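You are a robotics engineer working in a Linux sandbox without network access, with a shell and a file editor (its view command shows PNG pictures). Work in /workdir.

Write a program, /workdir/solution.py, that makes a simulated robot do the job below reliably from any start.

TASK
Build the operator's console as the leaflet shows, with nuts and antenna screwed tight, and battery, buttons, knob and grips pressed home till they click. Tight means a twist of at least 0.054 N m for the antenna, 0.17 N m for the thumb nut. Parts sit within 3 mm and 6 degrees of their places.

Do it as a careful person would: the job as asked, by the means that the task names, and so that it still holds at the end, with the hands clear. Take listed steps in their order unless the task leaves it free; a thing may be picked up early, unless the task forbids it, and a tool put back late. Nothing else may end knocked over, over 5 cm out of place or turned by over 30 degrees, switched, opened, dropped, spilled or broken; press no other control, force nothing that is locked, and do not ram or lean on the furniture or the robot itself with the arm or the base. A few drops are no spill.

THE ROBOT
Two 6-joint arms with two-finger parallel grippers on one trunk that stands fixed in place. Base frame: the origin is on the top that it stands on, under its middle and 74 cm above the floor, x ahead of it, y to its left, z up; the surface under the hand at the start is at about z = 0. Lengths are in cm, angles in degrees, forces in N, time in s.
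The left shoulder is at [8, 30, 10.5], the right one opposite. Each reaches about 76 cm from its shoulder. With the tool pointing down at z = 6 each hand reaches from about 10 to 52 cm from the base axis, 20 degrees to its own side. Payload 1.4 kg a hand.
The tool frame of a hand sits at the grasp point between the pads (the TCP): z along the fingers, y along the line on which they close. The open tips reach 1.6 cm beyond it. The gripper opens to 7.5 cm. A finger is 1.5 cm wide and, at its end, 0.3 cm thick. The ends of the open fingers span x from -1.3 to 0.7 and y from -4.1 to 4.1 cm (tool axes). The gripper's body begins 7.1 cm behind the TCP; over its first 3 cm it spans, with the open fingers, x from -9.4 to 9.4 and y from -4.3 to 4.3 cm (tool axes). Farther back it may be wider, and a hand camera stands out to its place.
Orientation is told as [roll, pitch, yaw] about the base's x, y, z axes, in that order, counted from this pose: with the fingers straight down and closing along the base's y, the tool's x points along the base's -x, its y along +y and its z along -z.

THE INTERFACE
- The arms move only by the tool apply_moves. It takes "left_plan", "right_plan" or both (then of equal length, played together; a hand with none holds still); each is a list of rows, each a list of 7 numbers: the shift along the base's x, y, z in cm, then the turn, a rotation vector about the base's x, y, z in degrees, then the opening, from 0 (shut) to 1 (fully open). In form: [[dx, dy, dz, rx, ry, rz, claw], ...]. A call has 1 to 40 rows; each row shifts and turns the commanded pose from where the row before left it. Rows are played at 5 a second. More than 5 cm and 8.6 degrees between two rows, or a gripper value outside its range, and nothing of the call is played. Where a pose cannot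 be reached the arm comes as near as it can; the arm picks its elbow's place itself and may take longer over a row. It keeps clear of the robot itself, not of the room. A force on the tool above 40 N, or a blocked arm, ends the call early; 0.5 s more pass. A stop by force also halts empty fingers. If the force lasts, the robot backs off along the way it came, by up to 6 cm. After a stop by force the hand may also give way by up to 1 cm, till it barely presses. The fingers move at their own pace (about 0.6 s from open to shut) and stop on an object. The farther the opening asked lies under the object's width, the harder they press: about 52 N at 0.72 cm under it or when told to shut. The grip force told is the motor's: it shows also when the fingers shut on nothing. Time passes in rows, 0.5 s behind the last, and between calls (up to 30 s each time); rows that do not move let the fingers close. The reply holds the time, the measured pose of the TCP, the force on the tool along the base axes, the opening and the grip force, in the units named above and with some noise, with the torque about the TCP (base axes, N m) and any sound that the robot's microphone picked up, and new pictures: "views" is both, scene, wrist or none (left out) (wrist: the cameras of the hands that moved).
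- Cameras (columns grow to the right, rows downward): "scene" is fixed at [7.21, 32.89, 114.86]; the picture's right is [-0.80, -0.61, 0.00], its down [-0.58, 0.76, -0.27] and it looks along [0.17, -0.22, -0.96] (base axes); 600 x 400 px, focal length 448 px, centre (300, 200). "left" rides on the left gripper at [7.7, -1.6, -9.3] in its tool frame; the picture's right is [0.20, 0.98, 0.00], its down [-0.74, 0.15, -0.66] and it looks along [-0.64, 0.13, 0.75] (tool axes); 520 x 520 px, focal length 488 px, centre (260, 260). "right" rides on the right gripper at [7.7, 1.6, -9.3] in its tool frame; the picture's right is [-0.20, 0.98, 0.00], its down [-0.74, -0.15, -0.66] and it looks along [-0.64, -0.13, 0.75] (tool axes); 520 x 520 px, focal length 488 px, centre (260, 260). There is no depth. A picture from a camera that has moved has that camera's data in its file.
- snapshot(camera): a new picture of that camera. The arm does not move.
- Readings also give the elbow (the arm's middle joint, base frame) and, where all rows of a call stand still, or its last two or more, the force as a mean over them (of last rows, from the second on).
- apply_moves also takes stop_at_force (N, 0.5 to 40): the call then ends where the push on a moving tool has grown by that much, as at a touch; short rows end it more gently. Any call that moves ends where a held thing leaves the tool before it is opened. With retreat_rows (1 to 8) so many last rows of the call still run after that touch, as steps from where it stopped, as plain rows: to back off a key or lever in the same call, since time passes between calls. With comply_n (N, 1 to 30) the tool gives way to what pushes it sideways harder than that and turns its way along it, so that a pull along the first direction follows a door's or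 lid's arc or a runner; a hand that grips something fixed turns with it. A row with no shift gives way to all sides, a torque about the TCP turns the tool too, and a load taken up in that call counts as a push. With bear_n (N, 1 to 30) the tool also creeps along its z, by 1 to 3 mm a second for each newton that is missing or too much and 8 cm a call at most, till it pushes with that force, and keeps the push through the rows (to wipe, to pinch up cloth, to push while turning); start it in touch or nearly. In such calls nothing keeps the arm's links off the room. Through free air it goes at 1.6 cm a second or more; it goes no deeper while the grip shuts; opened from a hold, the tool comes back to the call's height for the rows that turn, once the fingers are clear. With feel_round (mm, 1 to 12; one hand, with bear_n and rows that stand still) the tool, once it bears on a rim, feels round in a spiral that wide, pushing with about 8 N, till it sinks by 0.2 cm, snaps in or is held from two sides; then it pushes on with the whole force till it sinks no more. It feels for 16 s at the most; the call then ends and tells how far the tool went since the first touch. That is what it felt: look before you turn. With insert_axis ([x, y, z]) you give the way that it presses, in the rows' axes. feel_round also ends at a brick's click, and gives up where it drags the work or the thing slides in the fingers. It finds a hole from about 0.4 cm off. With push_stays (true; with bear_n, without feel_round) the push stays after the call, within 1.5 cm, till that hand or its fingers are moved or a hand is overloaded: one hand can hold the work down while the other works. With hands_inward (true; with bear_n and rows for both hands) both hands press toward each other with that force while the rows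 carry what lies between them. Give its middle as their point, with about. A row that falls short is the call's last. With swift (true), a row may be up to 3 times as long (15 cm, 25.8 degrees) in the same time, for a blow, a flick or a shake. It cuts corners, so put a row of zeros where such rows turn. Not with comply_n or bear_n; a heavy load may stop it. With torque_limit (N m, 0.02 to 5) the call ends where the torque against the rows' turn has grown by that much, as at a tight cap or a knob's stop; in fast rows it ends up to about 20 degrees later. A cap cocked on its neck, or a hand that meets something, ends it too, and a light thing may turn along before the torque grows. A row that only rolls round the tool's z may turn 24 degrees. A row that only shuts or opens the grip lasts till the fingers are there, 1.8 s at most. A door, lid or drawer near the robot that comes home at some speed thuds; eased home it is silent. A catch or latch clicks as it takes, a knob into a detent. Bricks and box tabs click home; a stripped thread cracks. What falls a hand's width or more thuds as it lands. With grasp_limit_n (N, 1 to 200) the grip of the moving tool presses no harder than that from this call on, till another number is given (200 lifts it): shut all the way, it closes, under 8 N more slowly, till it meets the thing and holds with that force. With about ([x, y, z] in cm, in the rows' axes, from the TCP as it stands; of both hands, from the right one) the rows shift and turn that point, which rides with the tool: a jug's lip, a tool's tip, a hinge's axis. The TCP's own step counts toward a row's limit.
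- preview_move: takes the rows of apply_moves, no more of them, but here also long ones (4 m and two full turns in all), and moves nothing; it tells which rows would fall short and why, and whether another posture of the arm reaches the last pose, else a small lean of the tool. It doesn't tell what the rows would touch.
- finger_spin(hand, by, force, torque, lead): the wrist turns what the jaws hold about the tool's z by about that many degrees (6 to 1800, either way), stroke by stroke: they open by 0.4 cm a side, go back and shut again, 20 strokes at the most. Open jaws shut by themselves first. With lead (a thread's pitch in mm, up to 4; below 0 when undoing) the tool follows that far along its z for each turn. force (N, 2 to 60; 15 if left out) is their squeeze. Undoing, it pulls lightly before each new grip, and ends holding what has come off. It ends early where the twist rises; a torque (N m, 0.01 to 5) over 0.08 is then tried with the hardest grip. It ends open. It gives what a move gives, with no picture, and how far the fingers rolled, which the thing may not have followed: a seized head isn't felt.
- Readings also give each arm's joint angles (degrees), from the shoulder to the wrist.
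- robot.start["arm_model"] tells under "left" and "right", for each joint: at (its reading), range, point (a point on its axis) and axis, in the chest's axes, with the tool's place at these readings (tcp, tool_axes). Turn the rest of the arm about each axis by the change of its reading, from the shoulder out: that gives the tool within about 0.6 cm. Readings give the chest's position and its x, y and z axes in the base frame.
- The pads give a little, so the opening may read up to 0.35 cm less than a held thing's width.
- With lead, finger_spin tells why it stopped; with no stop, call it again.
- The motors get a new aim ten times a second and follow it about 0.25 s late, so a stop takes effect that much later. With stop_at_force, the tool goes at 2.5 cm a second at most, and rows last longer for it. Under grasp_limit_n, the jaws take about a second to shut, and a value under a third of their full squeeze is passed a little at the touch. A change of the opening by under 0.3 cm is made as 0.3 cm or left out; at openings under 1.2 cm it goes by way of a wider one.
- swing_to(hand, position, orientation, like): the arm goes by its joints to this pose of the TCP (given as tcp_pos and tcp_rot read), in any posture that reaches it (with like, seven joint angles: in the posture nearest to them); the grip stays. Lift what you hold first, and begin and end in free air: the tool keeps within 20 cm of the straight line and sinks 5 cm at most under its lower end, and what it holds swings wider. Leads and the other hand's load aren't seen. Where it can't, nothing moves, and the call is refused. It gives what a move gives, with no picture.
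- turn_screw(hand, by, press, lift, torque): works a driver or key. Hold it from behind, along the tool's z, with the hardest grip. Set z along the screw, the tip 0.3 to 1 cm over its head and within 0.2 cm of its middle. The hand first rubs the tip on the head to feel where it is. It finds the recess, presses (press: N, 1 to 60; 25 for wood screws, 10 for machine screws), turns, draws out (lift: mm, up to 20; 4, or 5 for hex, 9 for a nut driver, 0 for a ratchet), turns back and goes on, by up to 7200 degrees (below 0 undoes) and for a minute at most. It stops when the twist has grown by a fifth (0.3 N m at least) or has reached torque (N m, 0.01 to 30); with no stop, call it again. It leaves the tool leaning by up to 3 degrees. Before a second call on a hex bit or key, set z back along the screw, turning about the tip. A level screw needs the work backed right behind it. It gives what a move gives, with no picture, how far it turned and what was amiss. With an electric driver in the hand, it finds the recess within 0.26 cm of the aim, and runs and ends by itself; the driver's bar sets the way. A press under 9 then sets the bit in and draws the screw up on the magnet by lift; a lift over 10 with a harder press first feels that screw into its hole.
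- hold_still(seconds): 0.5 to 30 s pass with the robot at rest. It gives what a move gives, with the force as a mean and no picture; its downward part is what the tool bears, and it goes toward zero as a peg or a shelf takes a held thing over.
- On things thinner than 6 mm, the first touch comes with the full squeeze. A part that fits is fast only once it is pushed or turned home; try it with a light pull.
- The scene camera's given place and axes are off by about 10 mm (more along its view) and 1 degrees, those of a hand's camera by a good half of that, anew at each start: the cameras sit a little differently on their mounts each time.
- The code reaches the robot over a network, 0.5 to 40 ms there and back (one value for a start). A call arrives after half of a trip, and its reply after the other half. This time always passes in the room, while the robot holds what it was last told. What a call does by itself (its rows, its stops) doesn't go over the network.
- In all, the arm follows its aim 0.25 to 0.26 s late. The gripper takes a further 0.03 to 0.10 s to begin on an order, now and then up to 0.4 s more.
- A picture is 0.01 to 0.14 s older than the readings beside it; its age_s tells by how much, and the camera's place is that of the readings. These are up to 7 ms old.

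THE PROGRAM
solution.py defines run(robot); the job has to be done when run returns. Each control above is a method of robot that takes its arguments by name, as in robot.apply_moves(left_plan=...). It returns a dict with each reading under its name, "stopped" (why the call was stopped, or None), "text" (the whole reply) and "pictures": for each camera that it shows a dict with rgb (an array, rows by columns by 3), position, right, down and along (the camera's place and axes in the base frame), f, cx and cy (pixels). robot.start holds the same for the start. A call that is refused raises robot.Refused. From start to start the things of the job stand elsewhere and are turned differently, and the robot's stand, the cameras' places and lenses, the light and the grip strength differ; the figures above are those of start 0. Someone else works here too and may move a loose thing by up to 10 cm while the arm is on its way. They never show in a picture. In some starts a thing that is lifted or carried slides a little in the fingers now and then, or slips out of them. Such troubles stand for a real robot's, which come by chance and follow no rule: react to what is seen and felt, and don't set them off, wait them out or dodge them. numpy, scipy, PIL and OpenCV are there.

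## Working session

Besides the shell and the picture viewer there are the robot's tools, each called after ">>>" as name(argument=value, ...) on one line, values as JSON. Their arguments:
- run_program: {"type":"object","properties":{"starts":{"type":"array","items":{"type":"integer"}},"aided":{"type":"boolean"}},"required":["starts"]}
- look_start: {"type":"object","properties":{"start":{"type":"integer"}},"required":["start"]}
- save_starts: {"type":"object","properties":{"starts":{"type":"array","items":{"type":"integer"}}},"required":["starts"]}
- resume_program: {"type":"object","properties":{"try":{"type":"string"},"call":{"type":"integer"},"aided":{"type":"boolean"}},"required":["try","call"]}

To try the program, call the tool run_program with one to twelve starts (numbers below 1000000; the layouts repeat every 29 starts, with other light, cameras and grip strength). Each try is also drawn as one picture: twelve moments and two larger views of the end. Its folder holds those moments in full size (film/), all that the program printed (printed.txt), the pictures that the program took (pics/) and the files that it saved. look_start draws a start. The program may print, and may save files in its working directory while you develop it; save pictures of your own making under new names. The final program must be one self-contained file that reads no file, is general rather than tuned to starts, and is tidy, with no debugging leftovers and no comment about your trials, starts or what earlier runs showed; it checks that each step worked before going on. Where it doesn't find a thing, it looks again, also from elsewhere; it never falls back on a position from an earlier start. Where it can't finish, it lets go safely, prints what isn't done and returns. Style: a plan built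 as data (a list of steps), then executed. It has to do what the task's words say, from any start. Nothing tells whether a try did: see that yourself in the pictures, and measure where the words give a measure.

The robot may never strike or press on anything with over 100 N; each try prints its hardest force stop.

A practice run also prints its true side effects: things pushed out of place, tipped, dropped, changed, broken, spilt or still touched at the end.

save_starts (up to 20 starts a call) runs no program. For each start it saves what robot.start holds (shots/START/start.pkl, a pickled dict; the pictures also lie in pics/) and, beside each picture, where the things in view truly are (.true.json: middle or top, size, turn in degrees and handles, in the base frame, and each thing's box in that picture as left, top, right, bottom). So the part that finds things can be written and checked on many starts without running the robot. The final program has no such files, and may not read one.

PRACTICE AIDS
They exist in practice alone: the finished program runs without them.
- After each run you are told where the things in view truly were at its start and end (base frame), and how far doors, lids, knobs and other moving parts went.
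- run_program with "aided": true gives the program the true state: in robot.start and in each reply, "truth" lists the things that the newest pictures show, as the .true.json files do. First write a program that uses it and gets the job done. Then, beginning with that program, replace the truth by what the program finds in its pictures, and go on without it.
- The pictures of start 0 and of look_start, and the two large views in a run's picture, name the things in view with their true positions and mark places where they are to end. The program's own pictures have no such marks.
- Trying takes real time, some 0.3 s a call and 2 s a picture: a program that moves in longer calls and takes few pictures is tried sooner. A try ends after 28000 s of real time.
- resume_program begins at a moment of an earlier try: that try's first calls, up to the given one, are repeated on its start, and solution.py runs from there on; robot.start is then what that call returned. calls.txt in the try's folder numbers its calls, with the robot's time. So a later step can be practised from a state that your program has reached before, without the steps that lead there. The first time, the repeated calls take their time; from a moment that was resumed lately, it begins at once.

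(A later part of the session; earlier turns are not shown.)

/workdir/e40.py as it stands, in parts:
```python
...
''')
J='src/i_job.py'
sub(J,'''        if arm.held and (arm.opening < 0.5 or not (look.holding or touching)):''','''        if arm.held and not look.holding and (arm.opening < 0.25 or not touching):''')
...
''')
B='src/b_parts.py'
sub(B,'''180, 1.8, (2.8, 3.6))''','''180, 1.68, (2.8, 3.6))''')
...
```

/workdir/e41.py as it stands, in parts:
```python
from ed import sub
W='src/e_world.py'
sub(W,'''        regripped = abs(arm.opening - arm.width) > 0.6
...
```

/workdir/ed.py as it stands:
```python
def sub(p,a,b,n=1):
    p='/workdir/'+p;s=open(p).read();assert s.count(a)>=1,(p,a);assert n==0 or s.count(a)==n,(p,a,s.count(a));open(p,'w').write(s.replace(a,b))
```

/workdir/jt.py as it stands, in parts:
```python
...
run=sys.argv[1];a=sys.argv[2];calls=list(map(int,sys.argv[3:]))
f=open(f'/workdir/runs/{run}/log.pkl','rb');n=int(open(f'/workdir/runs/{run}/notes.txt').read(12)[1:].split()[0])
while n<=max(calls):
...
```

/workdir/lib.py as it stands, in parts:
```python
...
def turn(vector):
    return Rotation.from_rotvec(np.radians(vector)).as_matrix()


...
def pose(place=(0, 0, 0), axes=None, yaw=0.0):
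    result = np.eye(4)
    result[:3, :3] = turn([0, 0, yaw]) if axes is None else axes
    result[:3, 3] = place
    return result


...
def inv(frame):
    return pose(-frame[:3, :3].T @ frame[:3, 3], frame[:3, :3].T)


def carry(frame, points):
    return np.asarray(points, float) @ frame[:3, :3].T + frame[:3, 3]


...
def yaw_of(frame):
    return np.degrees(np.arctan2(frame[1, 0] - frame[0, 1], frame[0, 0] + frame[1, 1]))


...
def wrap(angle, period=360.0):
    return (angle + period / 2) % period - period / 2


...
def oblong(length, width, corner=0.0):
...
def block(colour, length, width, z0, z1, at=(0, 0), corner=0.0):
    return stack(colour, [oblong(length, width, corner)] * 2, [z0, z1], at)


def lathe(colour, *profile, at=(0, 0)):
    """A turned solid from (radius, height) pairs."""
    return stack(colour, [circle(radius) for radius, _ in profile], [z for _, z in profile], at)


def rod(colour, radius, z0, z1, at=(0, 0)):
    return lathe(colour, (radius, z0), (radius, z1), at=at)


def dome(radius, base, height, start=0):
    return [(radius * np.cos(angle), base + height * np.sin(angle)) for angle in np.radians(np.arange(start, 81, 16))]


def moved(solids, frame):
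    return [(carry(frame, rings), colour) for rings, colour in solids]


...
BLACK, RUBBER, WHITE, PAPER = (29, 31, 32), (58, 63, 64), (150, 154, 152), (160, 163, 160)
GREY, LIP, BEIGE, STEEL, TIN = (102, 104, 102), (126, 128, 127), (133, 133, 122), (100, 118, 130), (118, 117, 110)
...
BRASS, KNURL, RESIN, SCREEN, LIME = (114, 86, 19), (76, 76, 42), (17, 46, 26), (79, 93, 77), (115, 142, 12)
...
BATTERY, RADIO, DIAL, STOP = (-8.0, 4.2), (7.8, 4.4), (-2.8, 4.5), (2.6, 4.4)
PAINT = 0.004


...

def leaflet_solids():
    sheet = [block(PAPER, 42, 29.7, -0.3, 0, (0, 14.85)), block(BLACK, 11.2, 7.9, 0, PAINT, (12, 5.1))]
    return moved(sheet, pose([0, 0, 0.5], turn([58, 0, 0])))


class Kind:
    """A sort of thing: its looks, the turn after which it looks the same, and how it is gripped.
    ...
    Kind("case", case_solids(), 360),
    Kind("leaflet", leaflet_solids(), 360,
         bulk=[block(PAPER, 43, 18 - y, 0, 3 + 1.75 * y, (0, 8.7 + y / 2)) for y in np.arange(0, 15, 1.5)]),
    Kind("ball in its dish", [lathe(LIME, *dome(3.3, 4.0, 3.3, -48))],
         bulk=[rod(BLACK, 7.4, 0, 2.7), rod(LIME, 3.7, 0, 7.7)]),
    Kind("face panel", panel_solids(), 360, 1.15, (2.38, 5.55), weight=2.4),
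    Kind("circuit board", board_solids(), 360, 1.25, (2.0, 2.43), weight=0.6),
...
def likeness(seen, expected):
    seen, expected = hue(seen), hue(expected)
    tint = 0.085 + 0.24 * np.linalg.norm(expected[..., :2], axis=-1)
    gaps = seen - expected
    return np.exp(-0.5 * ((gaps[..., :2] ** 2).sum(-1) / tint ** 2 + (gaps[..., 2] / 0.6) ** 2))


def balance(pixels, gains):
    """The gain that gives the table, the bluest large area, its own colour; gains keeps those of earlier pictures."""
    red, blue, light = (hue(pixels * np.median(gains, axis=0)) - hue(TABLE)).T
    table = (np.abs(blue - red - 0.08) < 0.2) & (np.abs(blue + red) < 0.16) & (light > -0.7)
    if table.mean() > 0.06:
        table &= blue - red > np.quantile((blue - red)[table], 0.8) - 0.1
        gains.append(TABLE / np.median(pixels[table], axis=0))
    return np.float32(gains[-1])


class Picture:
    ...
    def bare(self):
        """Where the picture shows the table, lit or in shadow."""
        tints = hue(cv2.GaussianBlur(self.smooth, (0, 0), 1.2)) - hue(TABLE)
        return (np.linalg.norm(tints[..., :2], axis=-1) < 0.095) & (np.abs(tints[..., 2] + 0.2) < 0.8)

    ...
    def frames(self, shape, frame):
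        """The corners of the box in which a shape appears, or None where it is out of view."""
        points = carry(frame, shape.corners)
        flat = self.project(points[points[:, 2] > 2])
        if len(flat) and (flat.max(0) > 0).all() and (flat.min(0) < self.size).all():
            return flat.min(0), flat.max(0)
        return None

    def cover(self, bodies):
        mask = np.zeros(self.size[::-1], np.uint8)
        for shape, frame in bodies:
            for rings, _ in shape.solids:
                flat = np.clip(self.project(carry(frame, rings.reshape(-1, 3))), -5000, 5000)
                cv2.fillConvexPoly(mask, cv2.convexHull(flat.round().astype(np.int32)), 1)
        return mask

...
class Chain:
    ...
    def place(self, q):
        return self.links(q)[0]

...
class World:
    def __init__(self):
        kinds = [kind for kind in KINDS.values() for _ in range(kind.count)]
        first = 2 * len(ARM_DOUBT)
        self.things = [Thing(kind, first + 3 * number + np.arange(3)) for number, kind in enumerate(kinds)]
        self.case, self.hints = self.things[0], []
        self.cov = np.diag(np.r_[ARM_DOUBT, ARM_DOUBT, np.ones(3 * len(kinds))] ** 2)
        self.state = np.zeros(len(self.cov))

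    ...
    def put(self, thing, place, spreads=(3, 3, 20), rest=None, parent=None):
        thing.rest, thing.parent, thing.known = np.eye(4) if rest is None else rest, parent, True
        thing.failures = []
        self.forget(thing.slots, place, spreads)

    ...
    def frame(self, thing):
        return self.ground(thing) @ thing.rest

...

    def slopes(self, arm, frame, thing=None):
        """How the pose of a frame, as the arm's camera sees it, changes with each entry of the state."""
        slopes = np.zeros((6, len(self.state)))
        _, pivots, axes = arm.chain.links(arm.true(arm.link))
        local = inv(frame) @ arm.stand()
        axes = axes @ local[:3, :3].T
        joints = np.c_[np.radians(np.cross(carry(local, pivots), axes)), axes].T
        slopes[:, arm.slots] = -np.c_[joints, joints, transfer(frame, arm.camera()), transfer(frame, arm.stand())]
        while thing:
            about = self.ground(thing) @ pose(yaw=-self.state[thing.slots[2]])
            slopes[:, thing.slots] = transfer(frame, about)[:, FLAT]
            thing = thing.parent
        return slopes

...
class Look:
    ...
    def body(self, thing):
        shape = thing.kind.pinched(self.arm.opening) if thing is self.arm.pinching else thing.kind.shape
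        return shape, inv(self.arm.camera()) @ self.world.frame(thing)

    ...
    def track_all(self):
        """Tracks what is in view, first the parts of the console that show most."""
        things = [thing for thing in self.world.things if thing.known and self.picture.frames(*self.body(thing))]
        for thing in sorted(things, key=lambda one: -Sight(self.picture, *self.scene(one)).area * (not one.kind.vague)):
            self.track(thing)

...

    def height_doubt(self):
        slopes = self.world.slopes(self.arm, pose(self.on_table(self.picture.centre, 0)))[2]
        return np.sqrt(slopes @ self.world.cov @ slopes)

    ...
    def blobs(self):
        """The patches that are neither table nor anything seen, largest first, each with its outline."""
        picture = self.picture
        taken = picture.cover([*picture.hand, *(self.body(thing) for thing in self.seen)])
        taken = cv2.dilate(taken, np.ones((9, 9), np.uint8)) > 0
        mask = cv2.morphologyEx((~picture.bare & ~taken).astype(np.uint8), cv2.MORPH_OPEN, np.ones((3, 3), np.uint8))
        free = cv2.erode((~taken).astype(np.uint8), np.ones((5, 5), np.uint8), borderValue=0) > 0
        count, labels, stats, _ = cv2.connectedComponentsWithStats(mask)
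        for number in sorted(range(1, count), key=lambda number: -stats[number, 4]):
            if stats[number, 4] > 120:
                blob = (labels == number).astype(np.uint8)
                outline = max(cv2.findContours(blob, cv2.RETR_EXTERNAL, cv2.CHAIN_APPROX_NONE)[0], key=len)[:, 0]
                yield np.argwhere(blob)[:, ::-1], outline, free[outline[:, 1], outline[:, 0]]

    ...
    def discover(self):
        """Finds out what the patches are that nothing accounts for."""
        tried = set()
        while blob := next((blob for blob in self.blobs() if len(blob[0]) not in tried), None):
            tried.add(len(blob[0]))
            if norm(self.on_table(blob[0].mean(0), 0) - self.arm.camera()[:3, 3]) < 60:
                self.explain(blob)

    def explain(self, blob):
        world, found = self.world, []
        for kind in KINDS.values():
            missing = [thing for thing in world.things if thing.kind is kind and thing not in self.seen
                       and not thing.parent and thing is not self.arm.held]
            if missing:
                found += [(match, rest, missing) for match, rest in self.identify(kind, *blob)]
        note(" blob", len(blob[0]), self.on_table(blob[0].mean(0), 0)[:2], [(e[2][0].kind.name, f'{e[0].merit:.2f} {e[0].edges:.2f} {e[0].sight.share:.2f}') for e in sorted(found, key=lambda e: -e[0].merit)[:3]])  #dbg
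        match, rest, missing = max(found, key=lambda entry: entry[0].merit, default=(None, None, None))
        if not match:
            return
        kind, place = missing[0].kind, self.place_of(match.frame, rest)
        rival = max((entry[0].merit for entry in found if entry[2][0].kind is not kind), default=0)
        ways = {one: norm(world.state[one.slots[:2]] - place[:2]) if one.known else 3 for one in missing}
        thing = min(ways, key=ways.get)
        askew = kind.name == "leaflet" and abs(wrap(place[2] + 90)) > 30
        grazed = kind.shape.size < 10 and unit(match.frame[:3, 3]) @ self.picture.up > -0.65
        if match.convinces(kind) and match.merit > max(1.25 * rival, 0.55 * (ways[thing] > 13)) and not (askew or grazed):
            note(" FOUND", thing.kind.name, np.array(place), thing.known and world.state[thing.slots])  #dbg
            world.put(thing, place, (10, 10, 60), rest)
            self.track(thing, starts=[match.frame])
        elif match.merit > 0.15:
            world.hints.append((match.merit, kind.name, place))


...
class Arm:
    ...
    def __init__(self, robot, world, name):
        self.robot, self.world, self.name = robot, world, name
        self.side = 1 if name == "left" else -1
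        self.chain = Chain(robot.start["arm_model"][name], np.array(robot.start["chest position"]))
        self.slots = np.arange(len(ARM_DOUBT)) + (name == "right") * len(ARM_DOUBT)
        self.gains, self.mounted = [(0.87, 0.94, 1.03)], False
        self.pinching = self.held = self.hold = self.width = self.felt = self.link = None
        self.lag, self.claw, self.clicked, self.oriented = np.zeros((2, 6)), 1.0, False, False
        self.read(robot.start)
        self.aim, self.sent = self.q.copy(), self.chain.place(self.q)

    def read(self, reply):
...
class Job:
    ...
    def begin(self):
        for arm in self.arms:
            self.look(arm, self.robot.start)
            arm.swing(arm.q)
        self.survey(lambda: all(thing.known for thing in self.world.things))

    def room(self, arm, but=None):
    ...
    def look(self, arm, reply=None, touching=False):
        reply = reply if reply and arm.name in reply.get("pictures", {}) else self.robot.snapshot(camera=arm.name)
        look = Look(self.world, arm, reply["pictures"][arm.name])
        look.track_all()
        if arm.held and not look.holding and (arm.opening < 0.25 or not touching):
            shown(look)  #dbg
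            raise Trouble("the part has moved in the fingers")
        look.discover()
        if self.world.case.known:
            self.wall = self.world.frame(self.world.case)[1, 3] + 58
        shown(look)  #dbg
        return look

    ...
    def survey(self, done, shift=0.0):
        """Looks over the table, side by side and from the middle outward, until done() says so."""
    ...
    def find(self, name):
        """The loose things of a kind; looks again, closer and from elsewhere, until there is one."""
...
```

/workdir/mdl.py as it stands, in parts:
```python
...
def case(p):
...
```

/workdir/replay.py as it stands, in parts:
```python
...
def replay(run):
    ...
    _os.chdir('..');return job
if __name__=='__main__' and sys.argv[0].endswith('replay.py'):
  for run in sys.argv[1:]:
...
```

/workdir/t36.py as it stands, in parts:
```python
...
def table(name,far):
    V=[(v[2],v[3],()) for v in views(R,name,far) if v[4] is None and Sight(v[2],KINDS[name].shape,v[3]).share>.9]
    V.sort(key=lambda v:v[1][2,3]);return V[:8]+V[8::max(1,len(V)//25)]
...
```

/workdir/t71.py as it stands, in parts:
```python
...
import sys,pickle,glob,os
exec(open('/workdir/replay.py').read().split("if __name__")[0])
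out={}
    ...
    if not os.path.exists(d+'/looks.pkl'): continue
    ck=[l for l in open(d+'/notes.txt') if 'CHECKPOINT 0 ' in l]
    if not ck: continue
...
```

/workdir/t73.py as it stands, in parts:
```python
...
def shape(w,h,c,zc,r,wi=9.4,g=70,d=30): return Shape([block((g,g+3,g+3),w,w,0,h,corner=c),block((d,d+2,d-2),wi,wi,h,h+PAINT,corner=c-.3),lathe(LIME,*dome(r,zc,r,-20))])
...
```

View /workdir/tmp/s.png

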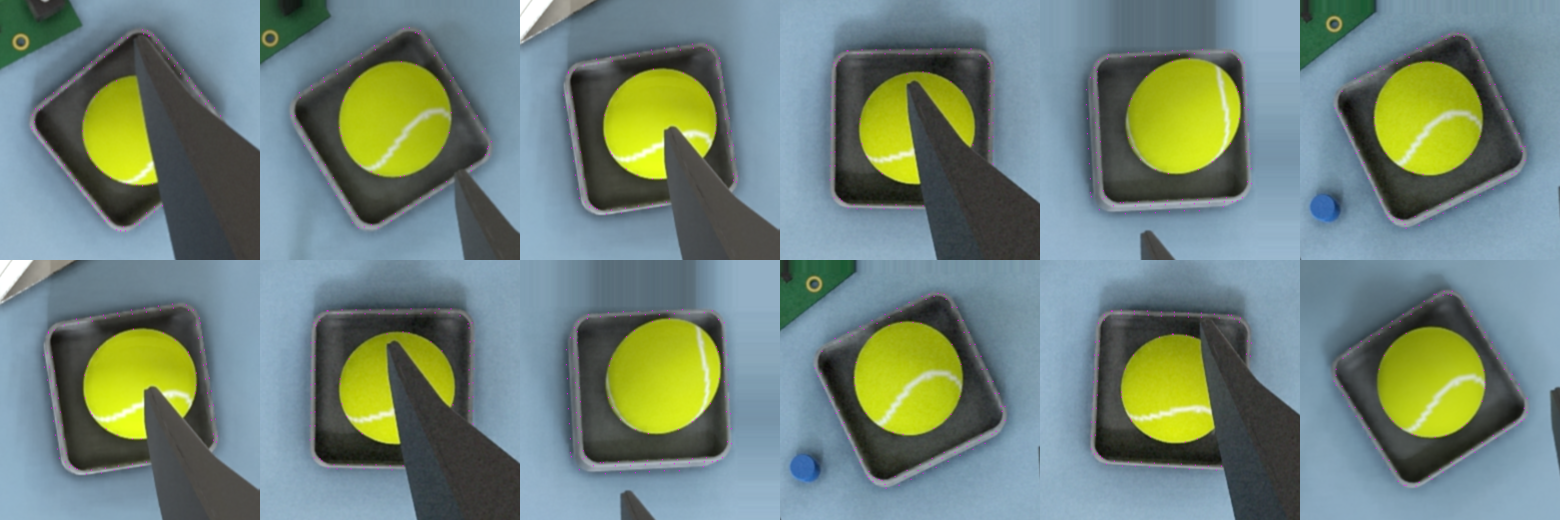

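```bash
cd /workdir; python - <<'E'
from ed import sub
sub('src/b_parts.py','''def leaflet_solids():
    sheet = [block(PAPER, 42, 29.7, -0.3, 0, (0, 14.85)), block(BLACK, 11.2, 7.9, 0, PAINT, (12, 5.1))]
    return moved(sheet, pose([0, 0, 0.5], turn([58, 0, 0])))
''','''def dish_solids():
    return [block((85, 88, 88), 9.8, 9.8, 0, 2.4, corner=1.4), block((26, 28, 26), 9.3, 9.3, 2.4, 2.4 + PAINT, corner=1.1),
            lathe(LIME, *dome(3.25, 3.9, 3.25, -32))]
''')
sub('src/b_parts.py','''    Kind("leaflet", leaflet_solids(), 360,
         bulk=[block(PAPER, 43, 18 - y, 0, 3 + 1.75 * y, (0, 8.7 + y / 2)) for y in np.arange(0, 15, 1.5)]),
    Kind("ball in its dish", [lathe(LIME, *dome(3.3, 4.0, 3.3, -48))],
         bulk=[rod(BLACK, 7.4, 0, 2.7), rod(LIME, 3.7, 0, 7.7)]),
''','''    Kind("leaflet", moved([block(PAPER, *SHEET, -0.3, 0, (0, SHEET[1] / 2))], EASEL), 360,
         bulk=[block(PAPER, SHEET[0] + 2, 19 - y, 0, 3 + 1.75 * y, (0, 8.8 + y / 2)) for y in np.arange(0, 15, 1.5)]),
    Kind("ball in its dish", dish_solids(), 90, bulk=[block(GREY, 10.4, 10.4, 0, 2.7, corner=1.5), rod(LIME, 3.6, 0, 7.5)]),
''')
sub('src/b_parts.py','PAINT = 0.004\n','SHEET, EASEL = (42, 29.7), pose([0, 0, 0.5], turn([58, 0, 0]))\nPAINT = 0.004\n')
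sub('src/e_world.py','''        self.case, self.hints = self.things[0], []
''','''        self.case, self.leaflet = self.things[:2]
        self.hints, self.glimpses = [], []
''')
sub('src/e_world.py','''    def slopes(self, arm, frame, thing=None):
''','''    def place_leaflet(self):
        """Stands the leaflet, facing the robot, where it meets most glimpses of paper and fewest of the bare table."""
        eyes, rays, votes = map(np.concatenate, zip(*self.glimpses))
        places = []
        for ground in (pose([x, 0, 0], yaw=yaw) for x in np.arange(42, 70, 0.5) for yaw in range(-104, -75, 2)):
            starts, ways = carry(inv(ground @ EASEL), eyes), rays @ (ground @ EASEL)[:3, :3]
            along, up, _ = (starts - ways * starts[:, 2:] / np.minimum(ways[:, 2:], -1e-6)).T
            weights = votes * (up > 0) * (up < SHEET[1]) * (starts[:, 2] > 0)
            sums = np.convolve(np.histogram(along, np.arange(-70, 71), weights=weights)[0], np.ones(SHEET[0]), "same")
            places.append((sums.max(), ground @ pose([sums.argmax() - 70, 0, 0])))
        ground = max(places, key=lambda place: place[0])[1]
        self.put(self.leaflet, [*ground[:2, 3], yaw_of(ground)], (1, 1, 2))

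    def slopes(self, arm, frame, thing=None):
''')
sub('src/e_world.py','''        things = [thing for thing in self.world.things if thing.known and self.picture.frames(*self.body(thing))]
''','''        things = [thing for thing in self.world.things
                  if thing.known and thing is not self.world.leaflet and self.picture.frames(*self.body(thing))]
''')
sub('src/e_world.py','''    def height_doubt(self):
''','''    def glimpses(self):
        """Lines of sight, each with a vote: for paper, or against it where the table shows."""
        picture, camera = self.picture, self.arm.camera()
        paper = (likeness(picture.smooth[::12, ::12], PAPER) > 0.4) & ~picture.bare[::12, ::12]
        votes = (paper - 2.0 * picture.bare[::12, ::12]) * (1 - picture.cover(picture.hand)[::12, ::12])
        rays = picture.rays(12 * np.argwhere(votes)[:, ::-1]) @ camera[:3, :3].T
        return np.broadcast_to(camera[:3, 3], rays.shape), rays, votes[votes != 0]

    def height_doubt(self):
''')
sub('src/e_world.py','''        picture = self.picture
        taken = picture.cover([*picture.hand, *(self.body(thing) for thing in self.seen)])
''','''        picture, leaflet = self.picture, self.world.leaflet
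        taken = picture.cover([*picture.hand, *map(self.body, [*self.seen, *[leaflet] * leaflet.known])])
''')
sub('src/e_world.py','''                       and not thing.parent and thing is not self.arm.held]
''','''                       and not thing.parent and thing not in (self.arm.held, world.leaflet)]
''')
sub('src/e_world.py','''        askew = kind.name == "leaflet" and abs(wrap(place[2] + 90)) > 30
''','')
sub('src/e_world.py','''and not (askew or grazed):''','''and not grazed:''')
sub('src/i_job.py','''        self.survey(lambda: all(thing.known for thing in self.world.things))
''','''        self.survey(lambda: False)
        self.world.place_leaflet()
        with suppress(Trouble):
            self.find("ball in its dish")
''')
sub('src/i_job.py','''        look.discover()
        if self.world.case.known:''','''        look.discover()
        if not self.world.leaflet.known:
            self.world.glimpses.append(look.glimpses())
        if self.world.case.known:''')
E
cat lib.py; cat > t74.py <<'E'
import sys,itertools
exec(open('/workdir/replay.py').read().split("if __name__")[0])
_e=entries;tiles=[]
for run in sys.argv[2:]:
    last=int([l for l in open(f'/workdir/runs/{run}/notes.txt') if 'CHECKPOINT 0 ' in l][0].split()[-1])
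    entries=lambda run:itertools.islice(_e(run),last+1)
    job=replay(run);w=job.world;t0=_tm.process_time();w.place_leaflet();t0=_tm.process_time()-t0
    d=w.things[2];print(run,'leaflet',w.state[w.leaflet.slots],'case',w.state[w.case.slots].round(),'dish',d.known and w.state[d.slots].round(),[(round(h[0],2),np.round(h[2][:2])) for h in w.hints if h[1]==d.kind.name and not d.known],'missing',[t.kind.name for t in w.things if not t.known],round(t0,1),flush=True)
    p=next(_e(run))[2]['pictures']['scene'];im=p['rgb'][:,:,::-1].copy();A=np.array([p['right'],p['down'],p['along']])
    pr=lambda X:((lambda c:c[:,:2]/c[:,2:]*p['f']+[p['cx'],p['cy']])((X-p['position'])@A.T)).round().astype(np.int32)
    cv2.polylines(im,[pr(carry(w.frame(w.leaflet),w.leaflet.kind.shape.corners[4:]))],True,(0,0,255),2)
    cv2.polylines(im,[pr(carry(w.frame(w.case),np.c_[oblong(25,15),[4]*4]))],True,(0,255,255),2)
    if d.known: cv2.polylines(im,[pr(carry(w.frame(d),np.c_[oblong(10,10),[2.4]*4]))],True,(255,0,255),2)
    cv2.putText(im,run,(5,390),0,0.8,(0,0,255),2);cv2.imwrite(f'/workdir/tmp/lf_{run}.png',cv2.resize(im,None,fx=.6,fy=.6,interpolation=cv2.INTER_AREA))
E
cd scratch; (python ../t74.py x 037_start{1,18,2,20,21,22,24,25,26,28} > ../tmp/a.txt 2>&1 &  python ../t74.py x 037_start{4,5} 036_start{0,11,16,19,27,3,7} 035_start{13,14,15} > ../tmp/b.txt 2>&1; wait); cat ../tmp/a.txt ../tmp/b.txt; cd ..; python - <<'E'
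import cv2,glob,numpy as np
t=[cv2.imread(f) for f in sorted(glob.glob('tmp/lf_*.png'))]
while len(t)%5: t.append(0*t[0])
cv2.imwrite('tmp/s.png',np.vstack([np.hstack(t[i:i+5]) for i in range(0,len(t),5)]))
E
```

```text
from collections import namedtuple
from contextlib import suppress
from functools import cached_property
from itertools import islice

import cv2
import numpy as np
from scipy.spatial import ConvexHull
from scipy.spatial.transform import Rotation

cv2.setNumThreads(1)


# ----------------------------------------------------------------------------------------------
# Poses: 4 x 4 matrices, lengths in cm, angles in degrees
# ----------------------------------------------------------------------------------------------

DOWN = np.diag([-1.0, 1.0, -1.0])
UP = np.array([0.0, 0.0, 1.0])


def turn(vector):
    return Rotation.from_rotvec(np.radians(vector)).as_matrix()


def turn_of(matrix):
    return np.degrees(Rotation.from_matrix(matrix[:3, :3]).as_rotvec())


def pose(place=(0, 0, 0), axes=None, yaw=0.0):
    result = np.eye(4)
    result[:3, :3] = turn([0, 0, yaw]) if axes is None else axes
    result[:3, 3] = place
    return result


def nudge(step):
    """The pose that a small step (shift, then turn) stands for."""
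    return pose(step[:3], turn(step[3:]))


def step_of(frame):
    return np.r_[frame[:3, 3], turn_of(frame)]


def inv(frame):
    return pose(-frame[:3, :3].T @ frame[:3, 3], frame[:3, :3].T)


def carry(frame, points):
    return np.asarray(points, float) @ frame[:3, :3].T + frame[:3, 3]


def transfer(frame, about):
    """The matrix that turns a small step in the axes of about into the same motion in the axes of frame."""
    between = inv(frame) @ about
    axes = between[:3, :3]
    return np.block([[axes, np.radians(np.cross(between[:3, 3], axes.T)).T], [np.zeros((3, 3)), axes]])


def yaw_of(frame):
    return np.degrees(np.arctan2(frame[1, 0] - frame[0, 1], frame[0, 0] + frame[1, 1]))


def tilt_of(frame):
    return np.degrees(np.arccos(np.clip(frame[2, 2], -1, 1)))


def wrap(angle, period=360.0):
    return (angle + period / 2) % period - period / 2


def norm(vector):
    return float(np.linalg.norm(vector))


def unit(vectors):
    return vectors / (np.linalg.norm(vectors, axis=-1, keepdims=True) + 1e-12)


# ----------------------------------------------------------------------------------------------
# Shapes: unions of convex solids, each a stack of rings with a colour
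# ----------------------------------------------------------------------------------------------

def stack(colour, outlines, heights, at=(0, 0)):
    rings = [np.c_[np.add(outline, at), np.full(len(outline), z)] for outline, z in zip(outlines, heights)]
    return np.array(rings), colour


def circle(radius, sides=24):
    angles = (np.arange(sides) + 0.5) * 2 * np.pi / sides
    return np.c_[np.cos(angles), np.sin(angles)] * radius * (1 + 3.29 / sides ** 2)


def oblong(length, width, corner=0.0):
    signs = np.array([[1, 1], [-1, 1], [-1, -1], [1, -1]])
    centres = signs * [length / 2 - corner, width / 2 - corner]
    if not corner:
        return centres
    angles = np.radians(90 * np.arange(4)[:, None] + np.linspace(0, 90, 6))
    return (centres[:, None] + corner * np.stack([np.cos(angles), np.sin(angles)], -1)).reshape(-1, 2)


def block(colour, length, width, z0, z1, at=(0, 0), corner=0.0):
    return stack(colour, [oblong(length, width, corner)] * 2, [z0, z1], at)


def lathe(colour, *profile, at=(0, 0)):
    """A turned solid from (radius, height) pairs."""
    return stack(colour, [circle(radius) for radius, _ in profile], [z for _, z in profile], at)


def rod(colour, radius, z0, z1, at=(0, 0)):
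    return lathe(colour, (radius, z0), (radius, z1), at=at)


def dome(radius, base, height, start=0):
    return [(radius * np.cos(angle), base + height * np.sin(angle)) for angle in np.radians(np.arange(start, 81, 16))]


def moved(solids, frame):
    return [(carry(frame, rings), colour) for rings, colour in solids]


class Shape:
    """The corners, faces and edges of a list of solids."""

    def __init__(self, solids):
        self.solids = solids
        corners, planes, edges, self.spans = [], [], [], []
        for rings, _ in solids:
            points = rings.reshape(-1, 3)
            first, face = sum(map(len, corners)), sum(map(len, planes))
            hull = ConvexHull(points)
            faces, number = np.unique(hull.equations.round(5) + 0.0, axis=0, return_inverse=True)
            number = number.ravel()
            found = np.vstack([np.c_[np.delete(hull.simplices, k, 1), number, number[hull.neighbors[:, k]]]
                               for k in range(3)])
            found = found[found[:, 2] < found[:, 3]]
            if norm(rings[-1].mean(0) - rings[0].mean(0)) < 0.03:
                found = found[found[:, :2].min(1) >= rings.shape[1]]
            edges.append(found + [first, first, face, face])
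            corners.append(points)
            planes.append(faces)
            self.spans.append((first, face, face + len(faces)))
        self.corners, self.edges, planes = np.vstack(corners), np.vstack(edges), np.vstack(planes)
        self.normals, self.offsets = planes[:, :3], -planes[:, 3]
        self.sharp = (self.normals[self.edges[:, 2]] * self.normals[self.edges[:, 3]]).sum(1) < 0.8
        self.colours = np.array([colour for _, colour in solids], float)
        self.middle = (self.corners.min(0) + self.corners.max(0)) / 2
        self.size = norm(np.ptp(self.corners, axis=0))


# ----------------------------------------------------------------------------------------------
# The things on the table. The console's axes: x to the operator's right, y to the back, z up
# ----------------------------------------------------------------------------------------------

TABLE, SHADE, HOLE = (85, 112, 132), (44, 58, 70), (12, 12, 12)
BLACK, RUBBER, WHITE, PAPER = (29, 31, 32), (58, 63, 64), (150, 154, 152), (160, 163, 160)
GREY, LIP, BEIGE, STEEL, TIN = (102, 104, 102), (126, 128, 127), (133, 133, 122), (100, 118, 130), (118, 117, 110)
GREEN, YELLOW, BLUE, RED, ORANGE = (26, 82, 44), (152, 122, 20), (27, 62, 122), (128, 32, 29), (140, 65, 23)
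BRASS, KNURL, RESIN, SCREEN, LIME = (114, 86, 19), (76, 76, 42), (17, 46, 26), (79, 93, 77), (115, 142, 12)

FLOOR, STANDOFF, POCKET, RIM, FACE, STEM, STUD, STICK = 0.7, 1.2, 1.5, 4.0, 4.4, 5.3, 5.4, 7.9
STICKS = [(-8.0, -4.0), (8.0, -4.0)]
STUDS = [(-10.8, 0.6), (10.8, 0.6)]
PINS = [(4.2, 1.8), (-4.2, -1.5)]
KEYS = {"green": (GREEN, (-4.05, -4.3)), "yellow": (YELLOW, (-1.35, -4.3)),
        "blue": (BLUE, (1.35, -4.3)), "white": (WHITE, (4.05, -4.3))}
BATTERY, RADIO, DIAL, STOP = (-8.0, 4.2), (7.8, 4.4), (-2.8, 4.5), (2.6, 4.4)
PAINT = 0.004


def ring(colour, outer, inner, middle, z, at):
    return [rod(colour, outer, z, z + PAINT, at), rod(middle, inner, z, z + 2 * PAINT, at)]


def peg(colour, radius, z0, z1, at=(0, 0)):
    return lathe(colour, (radius, z0), (radius, z1 - 0.19), (radius - 0.09, z1), at=at)


def pocket(length, width, at):
    solids = []
    for side in range(4):
        span, breadth = (width, length) if side % 2 else (length, width)
        foot, top = (oblong(0.167, breadth + 0.11) + [span / 2 + gap, 0] for gap in (0.175, 0.27))
        wall = [stack(GREY, [foot, top], [FLOOR, POCKET]), stack(LIP, [top, top], [POCKET, POCKET + PAINT])]
        solids += moved(wall, pose([*at, 0], yaw=90 * side))
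    return solids


def case_solids():
    outer, inner = oblong(25, 15, 0.8), oblong(24.2, 14.2)
    corners = (outer[2::6] + outer[3::6]) / 2
    solids = [block(GREY, 24.2, 14.2, 0, FLOOR)]
    for side in range(4):
        after = (side + 1) % 4
        wall = [corners[side], *np.roll(outer, -6 * side, 0)[3:9], corners[after], inner[after], inner[side]]
        solids.append(stack(BEIGE, [wall, wall], [0, RIM]))
    for at in STICKS:
        solids += pocket(3.4, 3.4, at)
    solids += pocket(3.6, 2.8, RADIO) + pocket(4.4, 2.8, BATTERY)
    solids.append(block(RED, 0.87, 2.55, FLOOR, FLOOR + 0.04, (-9.59, 4.2)))
    solids += [rod(LIP, 0.38, FLOOR, STANDOFF, (x, y)) for x in (-4.2, 4.2) for y in (-5.4, 5.4)]
    solids += [rod(LIP, 0.47, FLOOR, STANDOFF, at) for at in PINS]
    for at in STUDS:
        solids += [rod(GREY, 0.63, FLOOR, RIM, at), rod(WHITE, 0.29, RIM, STUD, at)]
    return solids + moved([block(ORANGE, 20, 1.36, 0, PAINT, (0, 2.11))], pose([0, -7.5, 0], turn([90, 0, 0])))


def board_solids():
    solids = [block(RESIN, 10.4, 12.2, 0, 0.2), block(BLACK, 2.2, 1.95, 0.2, 1.4)]
    solids += [block(WHITE, 0.23, 2.0, 0.2, 2.0, (0.44 * fin - 1.1, 0)) for fin in range(6)]
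    for at in PINS:
        solids += ring(BRASS, 0.54, 0.34, SHADE, 0.2, at)
    for at in [at for _, at in KEYS.values()] + [DIAL, STOP]:
        size = 1.97 if at == STOP else 1.36
        solids += [block(BLACK, size, size, 0.2, 2.16, at), peg(STEEL if at == DIAL else WHITE, 0.3, 2.16, 4.1, at)]
    return solids


def panel_solids():
    solids = [block(BLACK, 25, 15, 0, 0.4, corner=0.8), block(BLACK, 5.55, 2.38, 0.4, 1.81),
              block(SCREEN, 4.83, 1.67, 1.81, 1.81 + PAINT), rod(SHADE, 0.62, 0.4, 0.4 + PAINT, RADIO)]
    for colour, at in KEYS.values():
        solids += ring(colour, 1.228, 0.955, BLACK, 0.4, at)
    solids += ring(WHITE, 1.56, 1.38, BLACK, 0.4, DIAL) + ring(YELLOW, 2.236, 0.836, BLACK, 0.4, STOP)
    solids += [rod(SHADE, 1.03, 0.4, 0.4 + PAINT, at) for at in STICKS]
    return solids + [rod(HOLE, 0.335, 0.4, 0.4 + PAINT, at) for at in STUDS]


def leaflet_solids():
    sheet = [block(PAPER, 42, 29.7, -0.3, 0, (0, 14.85)), block(BLACK, 11.2, 7.9, 0, PAINT, (12, 5.1))]
    return moved(sheet, pose([0, 0, 0.5], turn([58, 0, 0])))


class Kind:
    """A sort of thing: its looks, the turn after which it looks the same, and how it is gripped.

    level is the height at which the pads take it; widths are its sizes there along its y and x.
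    A thing that is only in the way has a vague shape and a bulk for the hand to keep clear of.
    A soft thing gives in the grip and is held gently.
    tight is the twist (N m) to which a thing has to be screwed; weight (N) is told where it matters to the arm.
    """

    def __init__(self, name, solids, period=0, level=None, widths=(), count=1, bulk=None, soft=False, tight=0.0,
                 weight=0.0):
        self.name, self.shape, self.period, self.count = name, Shape(solids), period, count
        self.level, self.widths, self.soft, self.tight, self.weight = level, widths, soft, tight, weight
        self.lever = min(self.shape.size / 2.7, 11) if period else 0.0
        self.vague = bulk is not None
        self.bulk = bulk or [solid for solid in solids if np.ptp(solid[0].reshape(-1, 3), axis=0).min() > 0.1]
        self.palette = np.unique(self.shape.colours, axis=0)

    def pinched(self, opening):
        """Its shape between the fingers."""
        share = np.clip((opening + 0.1) / self.widths[0], 0.5, 1)
        return Shape(moved(self.shape.solids, np.diag([1, share, 1, 1]))) if self.soft else self.shape


KINDS = {kind.name: kind for kind in [
    Kind("case", case_solids(), 360),
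    Kind("leaflet", leaflet_solids(), 360,
         bulk=[block(PAPER, 43, 18 - y, 0, 3 + 1.75 * y, (0, 8.7 + y / 2)) for y in np.arange(0, 15, 1.5)]),
    Kind("ball in its dish", [lathe(LIME, *dome(3.3, 4.0, 3.3, -48))],
         bulk=[rod(BLACK, 7.4, 0, 2.7), rod(LIME, 3.7, 0, 7.7)]),
    Kind("face panel", panel_solids(), 360, 1.15, (2.38, 5.55), weight=2.4),
    Kind("circuit board", board_solids(), 360, 1.25, (2.0, 2.43), weight=0.6),
    Kind("joystick module", [block(BLACK, 3.4, 3.4, 0, 2.3), lathe(WHITE, (1.22, 2.3), (1.08, 2.85)),
                             peg(STEEL, 0.3, 2.85, 7.2)], 90, 1.85, (3.4, 3.4), count=2),
    Kind("radio module", [block(RESIN, 3.6, 2.8, 0, 0.42), block(STEEL, 3.59, 2.79, 0.42, 2.15),
                          block(TIN, 3.59, 2.79, 2.15, 2.15 + PAINT), rod(BRASS, 0.405, 2.15, 4.0),
                          peg(BRASS, 0.32, 4.0, 4.6)], 180, 1.68, (2.8, 3.6)),
    Kind("battery", [block(BLUE, 4.4, 2.8, 0, 2.35), block(RED, 1.04, 2.8, 2.35, 2.35 + PAINT, (-1.68, 0))]
         + [block(WHITE, *bar, 2.35, 2.35 + 2 * PAINT, (-1.7, 0)) for bar in ((0.75, 0.26), (0.26, 0.75))],
         360, 1.85, (2.8, 4.4)),
    Kind("antenna", [rod(KNURL, 0.7, 0, 1.79), lathe(BLACK, (0.58, 1.79), (0.485, 5.9), (0.29, 6.2))],
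         level=1.2, widths=(1.4,), tight=0.054),
    Kind("dust boot", [rod((44, 48, 51), 1.7, 0, 0.79), rod((55, 59, 62), 1.255, 0.79, 1.31),
                       rod((70, 74, 76), 0.8, 1.31, 1.83), rod(HOLE, 0.33, 1.83, 1.83 + PAINT)],
         level=0.8, widths=(3.4,), count=2, soft=True),
    Kind("stop button", [rod((60, 14, 14), 0.9, 0, 1.02),
                         lathe(RED, (1.59, 1.02), (1.59, 1.86), (1.27, 2.16), (0.87, 2.42), (0.4, 2.58))],
         level=1.3, widths=(3.2,)),
    Kind("ball grip", [lathe(ORANGE, (0.82, 0), *dome(1.34, 1.38, 1.36, -32))], level=0.95, widths=(2.7,), count=2),
    Kind("dial knob", [lathe(STEEL, (1.1, 0), (0.995, 1.8)), rod(TIN, 0.987, 1.8, 1.8 + PAINT)],
         level=1.1, widths=(2.2,)),
    Kind("thumb nut", [rod(KNURL, 0.62, 0, 0.4), rod(KNURL, 1.08, 0.4, 1.5), *ring(BRASS, 1.08, 0.313, HOLE, 1.5, (0, 0))],
         level=1.05, widths=(2.2,), count=2, tight=0.17),
    *[Kind(name + " button", [lathe(colour, (0.9, 0), (0.84, 1.39))], level=1.0, widths=(1.8,))
      for name, (colour, _) in KEYS.items()]]}

# One finger in the tool's frame, ring by ring from the tip, when the gripper is shut.
FINGER = np.array([[[0.63, 0.0, 1.6], [-0.41, 0.0, 1.55], [-0.16, 0.15, 1.55], [0.695, 0.27, 1.61]],
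                   [[0.724, 0.0, 0.1], [-1.59, 0.0, 0.26], [-1.34, 0.15, 0.26], [0.7, 0.75, -1.08]],
                   [[0.647, 0.126, -2.0], [-2.61, 0.07, -0.85], [-2.36, 0.22, -0.85], [0.728, 1.1, -2.0]],
                   [[0.847, 0.385, -5.9], [-5.13, 0.24, -3.64], [-4.88, 0.39, -3.64], [0.69, 2.42, -5.09]],
                   [[0.7, 0.6, -7.5], [-9.4, 0.4, -5.0], [-9.2, 1.0, -5.0], [0.18, 2.44, -7.5]]])
PAD = np.array([0.0, 0.0, 1.0])
WIDEST = 7.5


def fingers(opening):
    return Shape([(((FINGER + [0, opening / 2, 0]) * [1, side, 1])[first:first + 2], BLACK)
                  for side in (1, -1) for first in range(4)])


# ----------------------------------------------------------------------------------------------
# Vision: the edges that a shape should show are matched to those of a picture
# ----------------------------------------------------------------------------------------------

def hue(colours):
    """Two measures of tint and one of brightness."""
    colours = np.asarray(colours, np.float32)
    logs = np.log(colours + 0.3 * colours.mean(-1, keepdims=True) + 6)
    return np.stack([logs[..., 0] - logs[..., 1], logs[..., 2] - logs[..., 1], logs.mean(-1)], -1)


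def likeness(seen, expected):
    seen, expected = hue(seen), hue(expected)
    tint = 0.085 + 0.24 * np.linalg.norm(expected[..., :2], axis=-1)
< truncated lines 322-1805 >
...     raise Trouble(f"the {step.part} cannot be brought to its place")

    def engage(self, arm, step):
        """Brings the held part into its pocket or onto its pin. A first touch beside a pin's middle tells its height."""
        thing, lever, arm.oriented = arm.held, arm.held.kind.lever, bool(step.gate)
        turned = self.bring(arm, self.seat(step), max(step.entry + 1.8, step.gate + 2.4) - step.seat)

        def approach(height, aside, gap, tolerance):
            def target():
                return self.seat(step) @ turned @ pose(UP * (height - step.seat)) @ inv(arm.grip()) @ pose([0, aside, 0])
            self.home_in(arm, target, arm.grip()[:3, 3], gap, tolerance, lever)
            if not arm.oriented:
                raise Astray(arm)

        def sunk():
            """How far under the entry the part seems to have got."""
            self.look(arm, arm.play([arm.aim], views="wrist"), True)
            note("SUNK", step.part, aside, "below entry", step.entry - arm.level(), step_of(inv(self.seat(step) @ turned) @ arm.tool() @ arm.grip()))  #dbg
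            tell(self, arm.reply, [step.part])  #dbg
            return step.entry - arm.level()

        if step.gate:
            approach(step.gate, 0, 1.1, 0.15)
            arm.sink(arm.grip()[:3, 3], step.gate - 0.7)
        asides = [0.55, -0.65] if step.base != "case" or step.action == "screw" else []
        least, arm.clicked = 0.45, False
        for _ in range(6):
            aside = asides.pop(0) if asides else 0
            approach(step.entry, aside, 0.6, 0.12 if aside else 0.05)
            reach, force = (0.5, 3) if aside else (0.4 if step.action == "screw" else 0.8, 4)
            arm.sink(arm.grip()[:3, 3], step.entry - reach, force)
            under = sunk()
            if arm.clicked or not aside and (under > least or arm.wiggle(lever)):
                base, place = self.base(step)
                rest = pose(UP * (step.entry - (under if under > least else sunk())))
                self.world.put(thing, [*place, yaw_of(turned)], (0.06, 0.06, 0.3 + 0.8 / max(lever, 1)), rest, base)
                thing.step, thing.known = step, False
                return
            if under < 0.35 or not aside:
                ray, asides = unit(arm.hold[:3, 3]), []
                arm.felt += ray * (under - 0.06) / (arm.camera()[2, :3] @ ray)
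            least = 0.23
            arm.sink(arm.grip()[:3, 3], step.entry + 0.7)
        raise Trouble(f"the {step.part} does not go in")

    def lay(self, arm, step):
        kind = arm.held.kind
        for _ in range(3):
            arm.push(max(arm.level() - step.seat, 0), 3)
            reply = arm.reply  #dbg
            note("PUSH lay", step_of(inv(self.seat(step)) @ arm.tool() @ arm.grip()), reply[arm.name + "_force"])  #dbg
            tell(self, reply, [step.part])  #dbg
            if kind.soft or arm.level() < step.seat + 0.45:
                return
            arm.push(0.2, 3)
            if not arm.wiggle(kind.lever):
                break
        arm.held.step = None
        raise Trouble(f"the {step.part} does not go down")

    def press(self, arm, step):
        for force in (8, 14, 17, 20):
            if arm.clicked:
                return
            arm.push(0.2, force, upright=force > 14)
            reply = arm.reply  #dbg
            note("PUSH", force, step_of(inv(self.seat(step)) @ arm.tool() @ arm.grip()), reply[arm.name + "_force"])  #dbg
            tell(self, reply, [step.part])  #dbg
        if not arm.clicked:
            arm.held.step = None
            raise Trouble(f"the {step.part} does not click")

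    def stroke(self, arm, point, twists, enough, pace):
        """Turns what the hand grips as far as the wrist goes, a little at a time; returns the angle and the twist."""
        postures, done, twist = arm.orbit(arm.tool(), carry(arm.tool(), point), -1)[1:], 0, 0.0
        while done < len(postures) and twist < enough:
            part = postures[done:done + (1 if twist > 0.05 else pace)]
            twists.append(arm.move(part, 0.95, False)[arm.name + "_torque"][2])
            done, twist = done + len(part), twists[-1] - np.median(twists)
            note("SPUN", done * NOTCH, "twist", twist, twists[-1], arm.reply[arm.name + "_force"], "pad", arm.height(PAD))  #dbg
            tell(self, arm.reply, ["thumb nut", "antenna"])  #dbg
        return done * NOTCH, twist

    def regrip(self, arm, thing):
        """Opens the fingers round a part on its thread, turns them back and shuts them again."""
        width, height = arm.opening, thing.rest[2, 3] + thing.kind.level
        arm.relax()
        arm.held = None
        arm.spread(width + 2.0)

        def target():
            yaw = yaw_of(arm.tool() @ pose(axes=DOWN))
            return pose([*self.world.ground(thing)[:2, 3], height], turn([0, 0, yaw]) @ DOWN) @ pose(-PAD)

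        look = self.look(arm, arm.move(arm.orbit(target(), carry(target(), PAD), 1), free=False, views="wrist"))
        note("SPUN back", carry(arm.tool(), PAD) - carry(target(), PAD), "rest", thing.rest[2, 3])  #dbg
        look.gauge(thing)  #dbg
        if abs(arm.height(PAD) - height) > 0.25:
            arm.settle(PAD, height)
        arm.trim(target(), PAD, 0, 0.15)
        arm.pinch(thing)
        note("SPUN grip", carry(arm.tool(), PAD) - carry(target(), PAD), arm.opening)  #dbg
        if abs(arm.opening - width) > 0.35:
            raise Trouble(f"the fingers have missed the {thing.kind.name}")

    def screw(self, arm, step):
        thing, point, twists = arm.held, arm.grip()[:3, 3], [IDLE_TWIST] * 5
        enough, height = thing.kind.tight + 0.11, thing.rest[2, 3]
        arm.relax()
        for _ in range(120):
            angle, twist = self.stroke(arm, point, twists, enough, 4 if height > step.seat + 0.17 else 2)
            height -= PITCH * angle / 360
            thing.rest[2, 3], point = max(height, step.seat), PAD
            note("STROKE", angle, height, twist)  #dbg
            if twist >= enough:
                return
            if height < step.seat - 0.5:
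                break
            self.regrip(arm, thing)
        raise Trouble(f"the {step.part} does not get tight")

    def leave(self, arm, thing):
        """Lets go of a fitted part and checks, by how far the hand got and by a picture, that it is down on its seat."""
        step = thing.step
        felt = arm.level() - step.seat if step.action == "lay" and not thing.kind.soft else 0.0
        arm.relax()
        look = self.let_go(arm)
        thing.rest[2, 3], thing.known = step.seat, True
        match = look.gauge(thing)
        if match.edges < 0.45:
            match = (self.view(self.seat(step)[:2, 3], 30) or look).gauge(thing)
        if match.edges < 0.3 and step.action == "lay":
            self.world.lose(thing, self.seat(step)[:2, 3])
            raise Trouble(f"the {step.part} is not in its place")
        if felt + match.step[2] > 0.8:
            raise Trouble(f"the {step.part} is not down on its seat")

    def install(self, step):
        """Does one step of the plan, anew from what is seen where something goes wrong; tells whether it is done."""
        for _ in range(8):
            try:
                arm = self.fetch(step)
                thing = arm.held
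                if not thing.step:
                    self.engage(arm, step)
                getattr(self, step.action)(arm, step)
                self.leave(arm, thing)
                tell(self, arm.reply, [step.part])  #dbg
                note("DONE", step.part)  #dbg
                return True
            except (Trouble, self.robot.Refused) as trouble:
                note("TROUBLE", str(trouble))  #dbg
                self.recover(step)
                if isinstance(trouble, Astray):
                    self.orient(*trouble.args)
        return False

    def recover(self, step):
        """Leaves the hands empty and in free air."""
        for arm in self.arms:
            thing = arm.held
            if arm.pinching:
                with suppress(Trouble):
                    arm.relax()
            if thing and not thing.step:
                places = free_places(self.room(arm), thing.kind, [arm], arm.tool()[:2, 3])
                for frame in [*islice(places, 6), self.world.ground(thing)]:
                    with suppress(Trouble):
                        if arm.held and arm.opening > 0.25 and self.look(arm):
                            self.set_down(arm, frame)
                if arm.held:
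                    self.world.lose(thing, arm.tool()[:2, 3])
            if arm.pinching or arm.height(PAD) < CRUISE:
                with suppress(Trouble):
                    self.let_go(arm)
        for thing in self.world.things:
            thing.known |= thing.step == step


def run(robot):
    job, undone = Job(robot), list(PLAN)
    job.begin()
    while undone and job.install(undone[0]):
        undone.pop(0)
    for arm in job.arms:
        with suppress(Trouble, robot.Refused):
            job.park(arm)
    print("Not done: " + ", ".join(step.part for step in undone) if undone else "The console is built.")


# development only: logging around the real program
import pickle as _pk, time as _tm, os as _os
np.set_printoptions(precision=2, suppress=True, linewidth=220)
_LOG = None
_STATE = dict(calls=0, clock=0.0, looks=0, last=None)
def note(*items):
    global _LOG
    if _LOG is None: _LOG = open(_os.environ.get("NOTES", "notes.txt"), "w", buffering=1)
    print(f"[{_STATE['calls']} {_STATE['clock']:.0f}s]", *(f"{x:.2f}" if isinstance(x, (float, np.floating)) else x for x in items), file=_LOG)
def _pack(reply):
    d = {k: v for k, v in reply.items() if k != "pictures"}
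    d["pictures"] = {c: {**{a: b for a, b in p.items() if a != "rgb"}, "png": cv2.imencode(".png", p["rgb"][:, :, ::-1])[1]} for c, p in (reply.get("pictures") or {}).items()}
    return d
class Recorder:
    def __init__(s, robot, calls=0):
        s._r = robot; s.start = robot.start; s.Refused = robot.Refused; _STATE["calls"] = calls
        s._f = open("log.pkl", "wb"); _pk.dump(("start", {}, _pack(robot.start)), s._f)
    def __getattr__(s, name):
        if name.startswith("_"): raise AttributeError(name)
        def call(**k):
            if _STATE["clock"] > _STATE.get("limit", 1e9): raise RuntimeError("dev time limit")
            reply = getattr(s._r, name)(**k)
            _STATE["calls"] += 1; _STATE["clock"] = reply.get("clock", _STATE["clock"])
            _pk.dump((name, k, _pack(reply)), s._f); s._f.flush()
            extra = [l for l in reply["text"].split("\n") if l and not l.startswith(("clock", "left", "right", "chest", "taken", "stops so far"))]
            if extra and name not in ("snapshot", "preview_move"): note("TEXT", name, extra)
            return reply
        return call
def shown(look):
    P = look.picture; im = (255 * np.clip(P.smooth[:, :, ::-1] / 200, 0, 1) ** 0.7).astype(np.uint8)
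    im = cv2.resize(im, None, fx=2, fy=2, interpolation=cv2.INTER_CUBIC)
    things = [t for t in look.world.things if t.known and P.frames(*look.body(t))]
    hand = P.hand
    items = [(*look.body(t), look.around(*look.body(t), [o for o in things if o is not t]), (255, 0, 255) if t in look.seen else (0, 0, 255), hand) for t in things]
    items += [(*b, [], (0, 255, 0), [h for h in hand if h is not b]) for b in hand]
    for shape, frame, others, colour, P.hand in items:
        for px in Edges(P, shape, frame, others, most=500).pixels:
            x, y = np.round((px + .5) * 2 - .5).astype(int); im[y:y + 2, x:x + 2] = colour
    P.hand = hand
    _os.makedirs("looks", exist_ok=True); cv2.imwrite(f"looks/{_STATE['calls']:04d}.jpg", im, [1, 88])
    if _STATE.get("dump") is None: _STATE["dump"] = open("looks.pkl", "wb")
    w, a = look.world, look.arm
    _pk.dump(dict(call=_STATE["calls"], arm=a.name, camera=a.camera(), mount=a.mount(), opening=a.opening, gain=list(a.gains), held=a.held and (a.held.kind.name, a.hold, a.felt),
                  things=[(t.kind.name, w.frame(t), t in look.seen, t.step and t.step.place) for t in w.things if t.known]), _STATE["dump"]); _STATE["dump"].flush()
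    note("LOOK", look.arm.name, look.arm.tool()[:3, 3], "seen", [t.kind.name for t in look.seen])

def checkpoint(job, index):
    robot = job.robot; job.robot = None
    for a in job.arms: a.robot = None; a.reply = None
    class P(_pk.Pickler):
        def persistent_id(s, o):
            if isinstance(o, Kind): return ("kind", o.name)
            if isinstance(o, Step): return ("step", next(i for i, x in enumerate(PLAN) if x is o))
            if isinstance(o, type) and globals().get(o.__name__) is o: return ("class", o.__name__)
        def reducer_override(s, o):
            if type(o) in (Job, Arm, World, Thing, Chain): return object.__new__, (type(o),), o.__dict__
            return NotImplemented
    with open(f"ck{index:02d}.pkl", "wb") as f: P(f).dump((job, _STATE["calls"]))
    job.robot = robot
    for a in job.arms: a.robot = robot
    note("CHECKPOINT", index, "call", _STATE["calls"])
def restore(robot, path):
    class U(_pk.Unpickler):
        def persistent_load(s, k): return KINDS[k[1]] if k[0] == "kind" else PLAN[k[1]] if k[0] == "step" else globals()[k[1]]
    job, calls = U(open(path, "rb")).load()
    job.robot = Recorder(robot, calls)
    for a in job.arms: a.robot = job.robot; a.__dict__.setdefault("clicked", False); a.__dict__.setdefault("pinching", None); "gains" in a.__dict__ or a.__dict__.update(gains=[a.gain])
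    for a in job.arms:
        if "sent" not in a.__dict__: a.read(robot.start); a.swing(a.q); a.lag[:] = a.lag.mean(0)
    for a in job.arms: a.chain.range[2, 0] = STRAIGHTEST; a.lag = a.lag.clip(-0.8, 0.8)
    for a in job.arms: a.__dict__.setdefault("oriented", True); a.__dict__.setdefault("width", a.opening)
    for t in job.world.things: t.__dict__.setdefault("failures", [])
    return job
def tell(job, reply, names):
    for t in reply.get("truth") or []:
        if t["name"] in names and t["foot_top_z"][0] > 0.2: note("TRUTH", t["name"], np.array(t["centre"]), t.get("yaw"), "tilt", t.get("tilt"), "foot", t["foot_top_z"])
Traceback (most recent call last):
  File "/workdir/scratch/../t74.py", line 7, in <module>
    job=replay(run);w=job.world;t0=_tm.process_time();w.place_leaflet();t0=_tm.process_time()-t0
                                                      ^^^^^^^^^^^^^^^
AttributeError: 'World' object has no attribute 'place_leaflet'
Traceback (most recent call last):
  File "/workdir/scratch/../t74.py", line 7, in <module>
    job=replay(run);w=job.world;t0=_tm.process_time();w.place_leaflet();t0=_tm.process_time()-t0
                                                      ^^^^^^^^^^^^^^^
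AttributeError: 'World' object has no attribute 'place_leaflet'Traceback (most recent call last):
  File "<stdin>", line 4, in <module>
    return _nx.concatenate(arrs, 0, dtype=dtype, casting=casting)
           ~~~~~~~~~~~~~~~^^^^^^^^^^^^^^^^^^^^^^^^^^^^^^^^^^^^^^^
ValueError: need at least one array to concatenate
```

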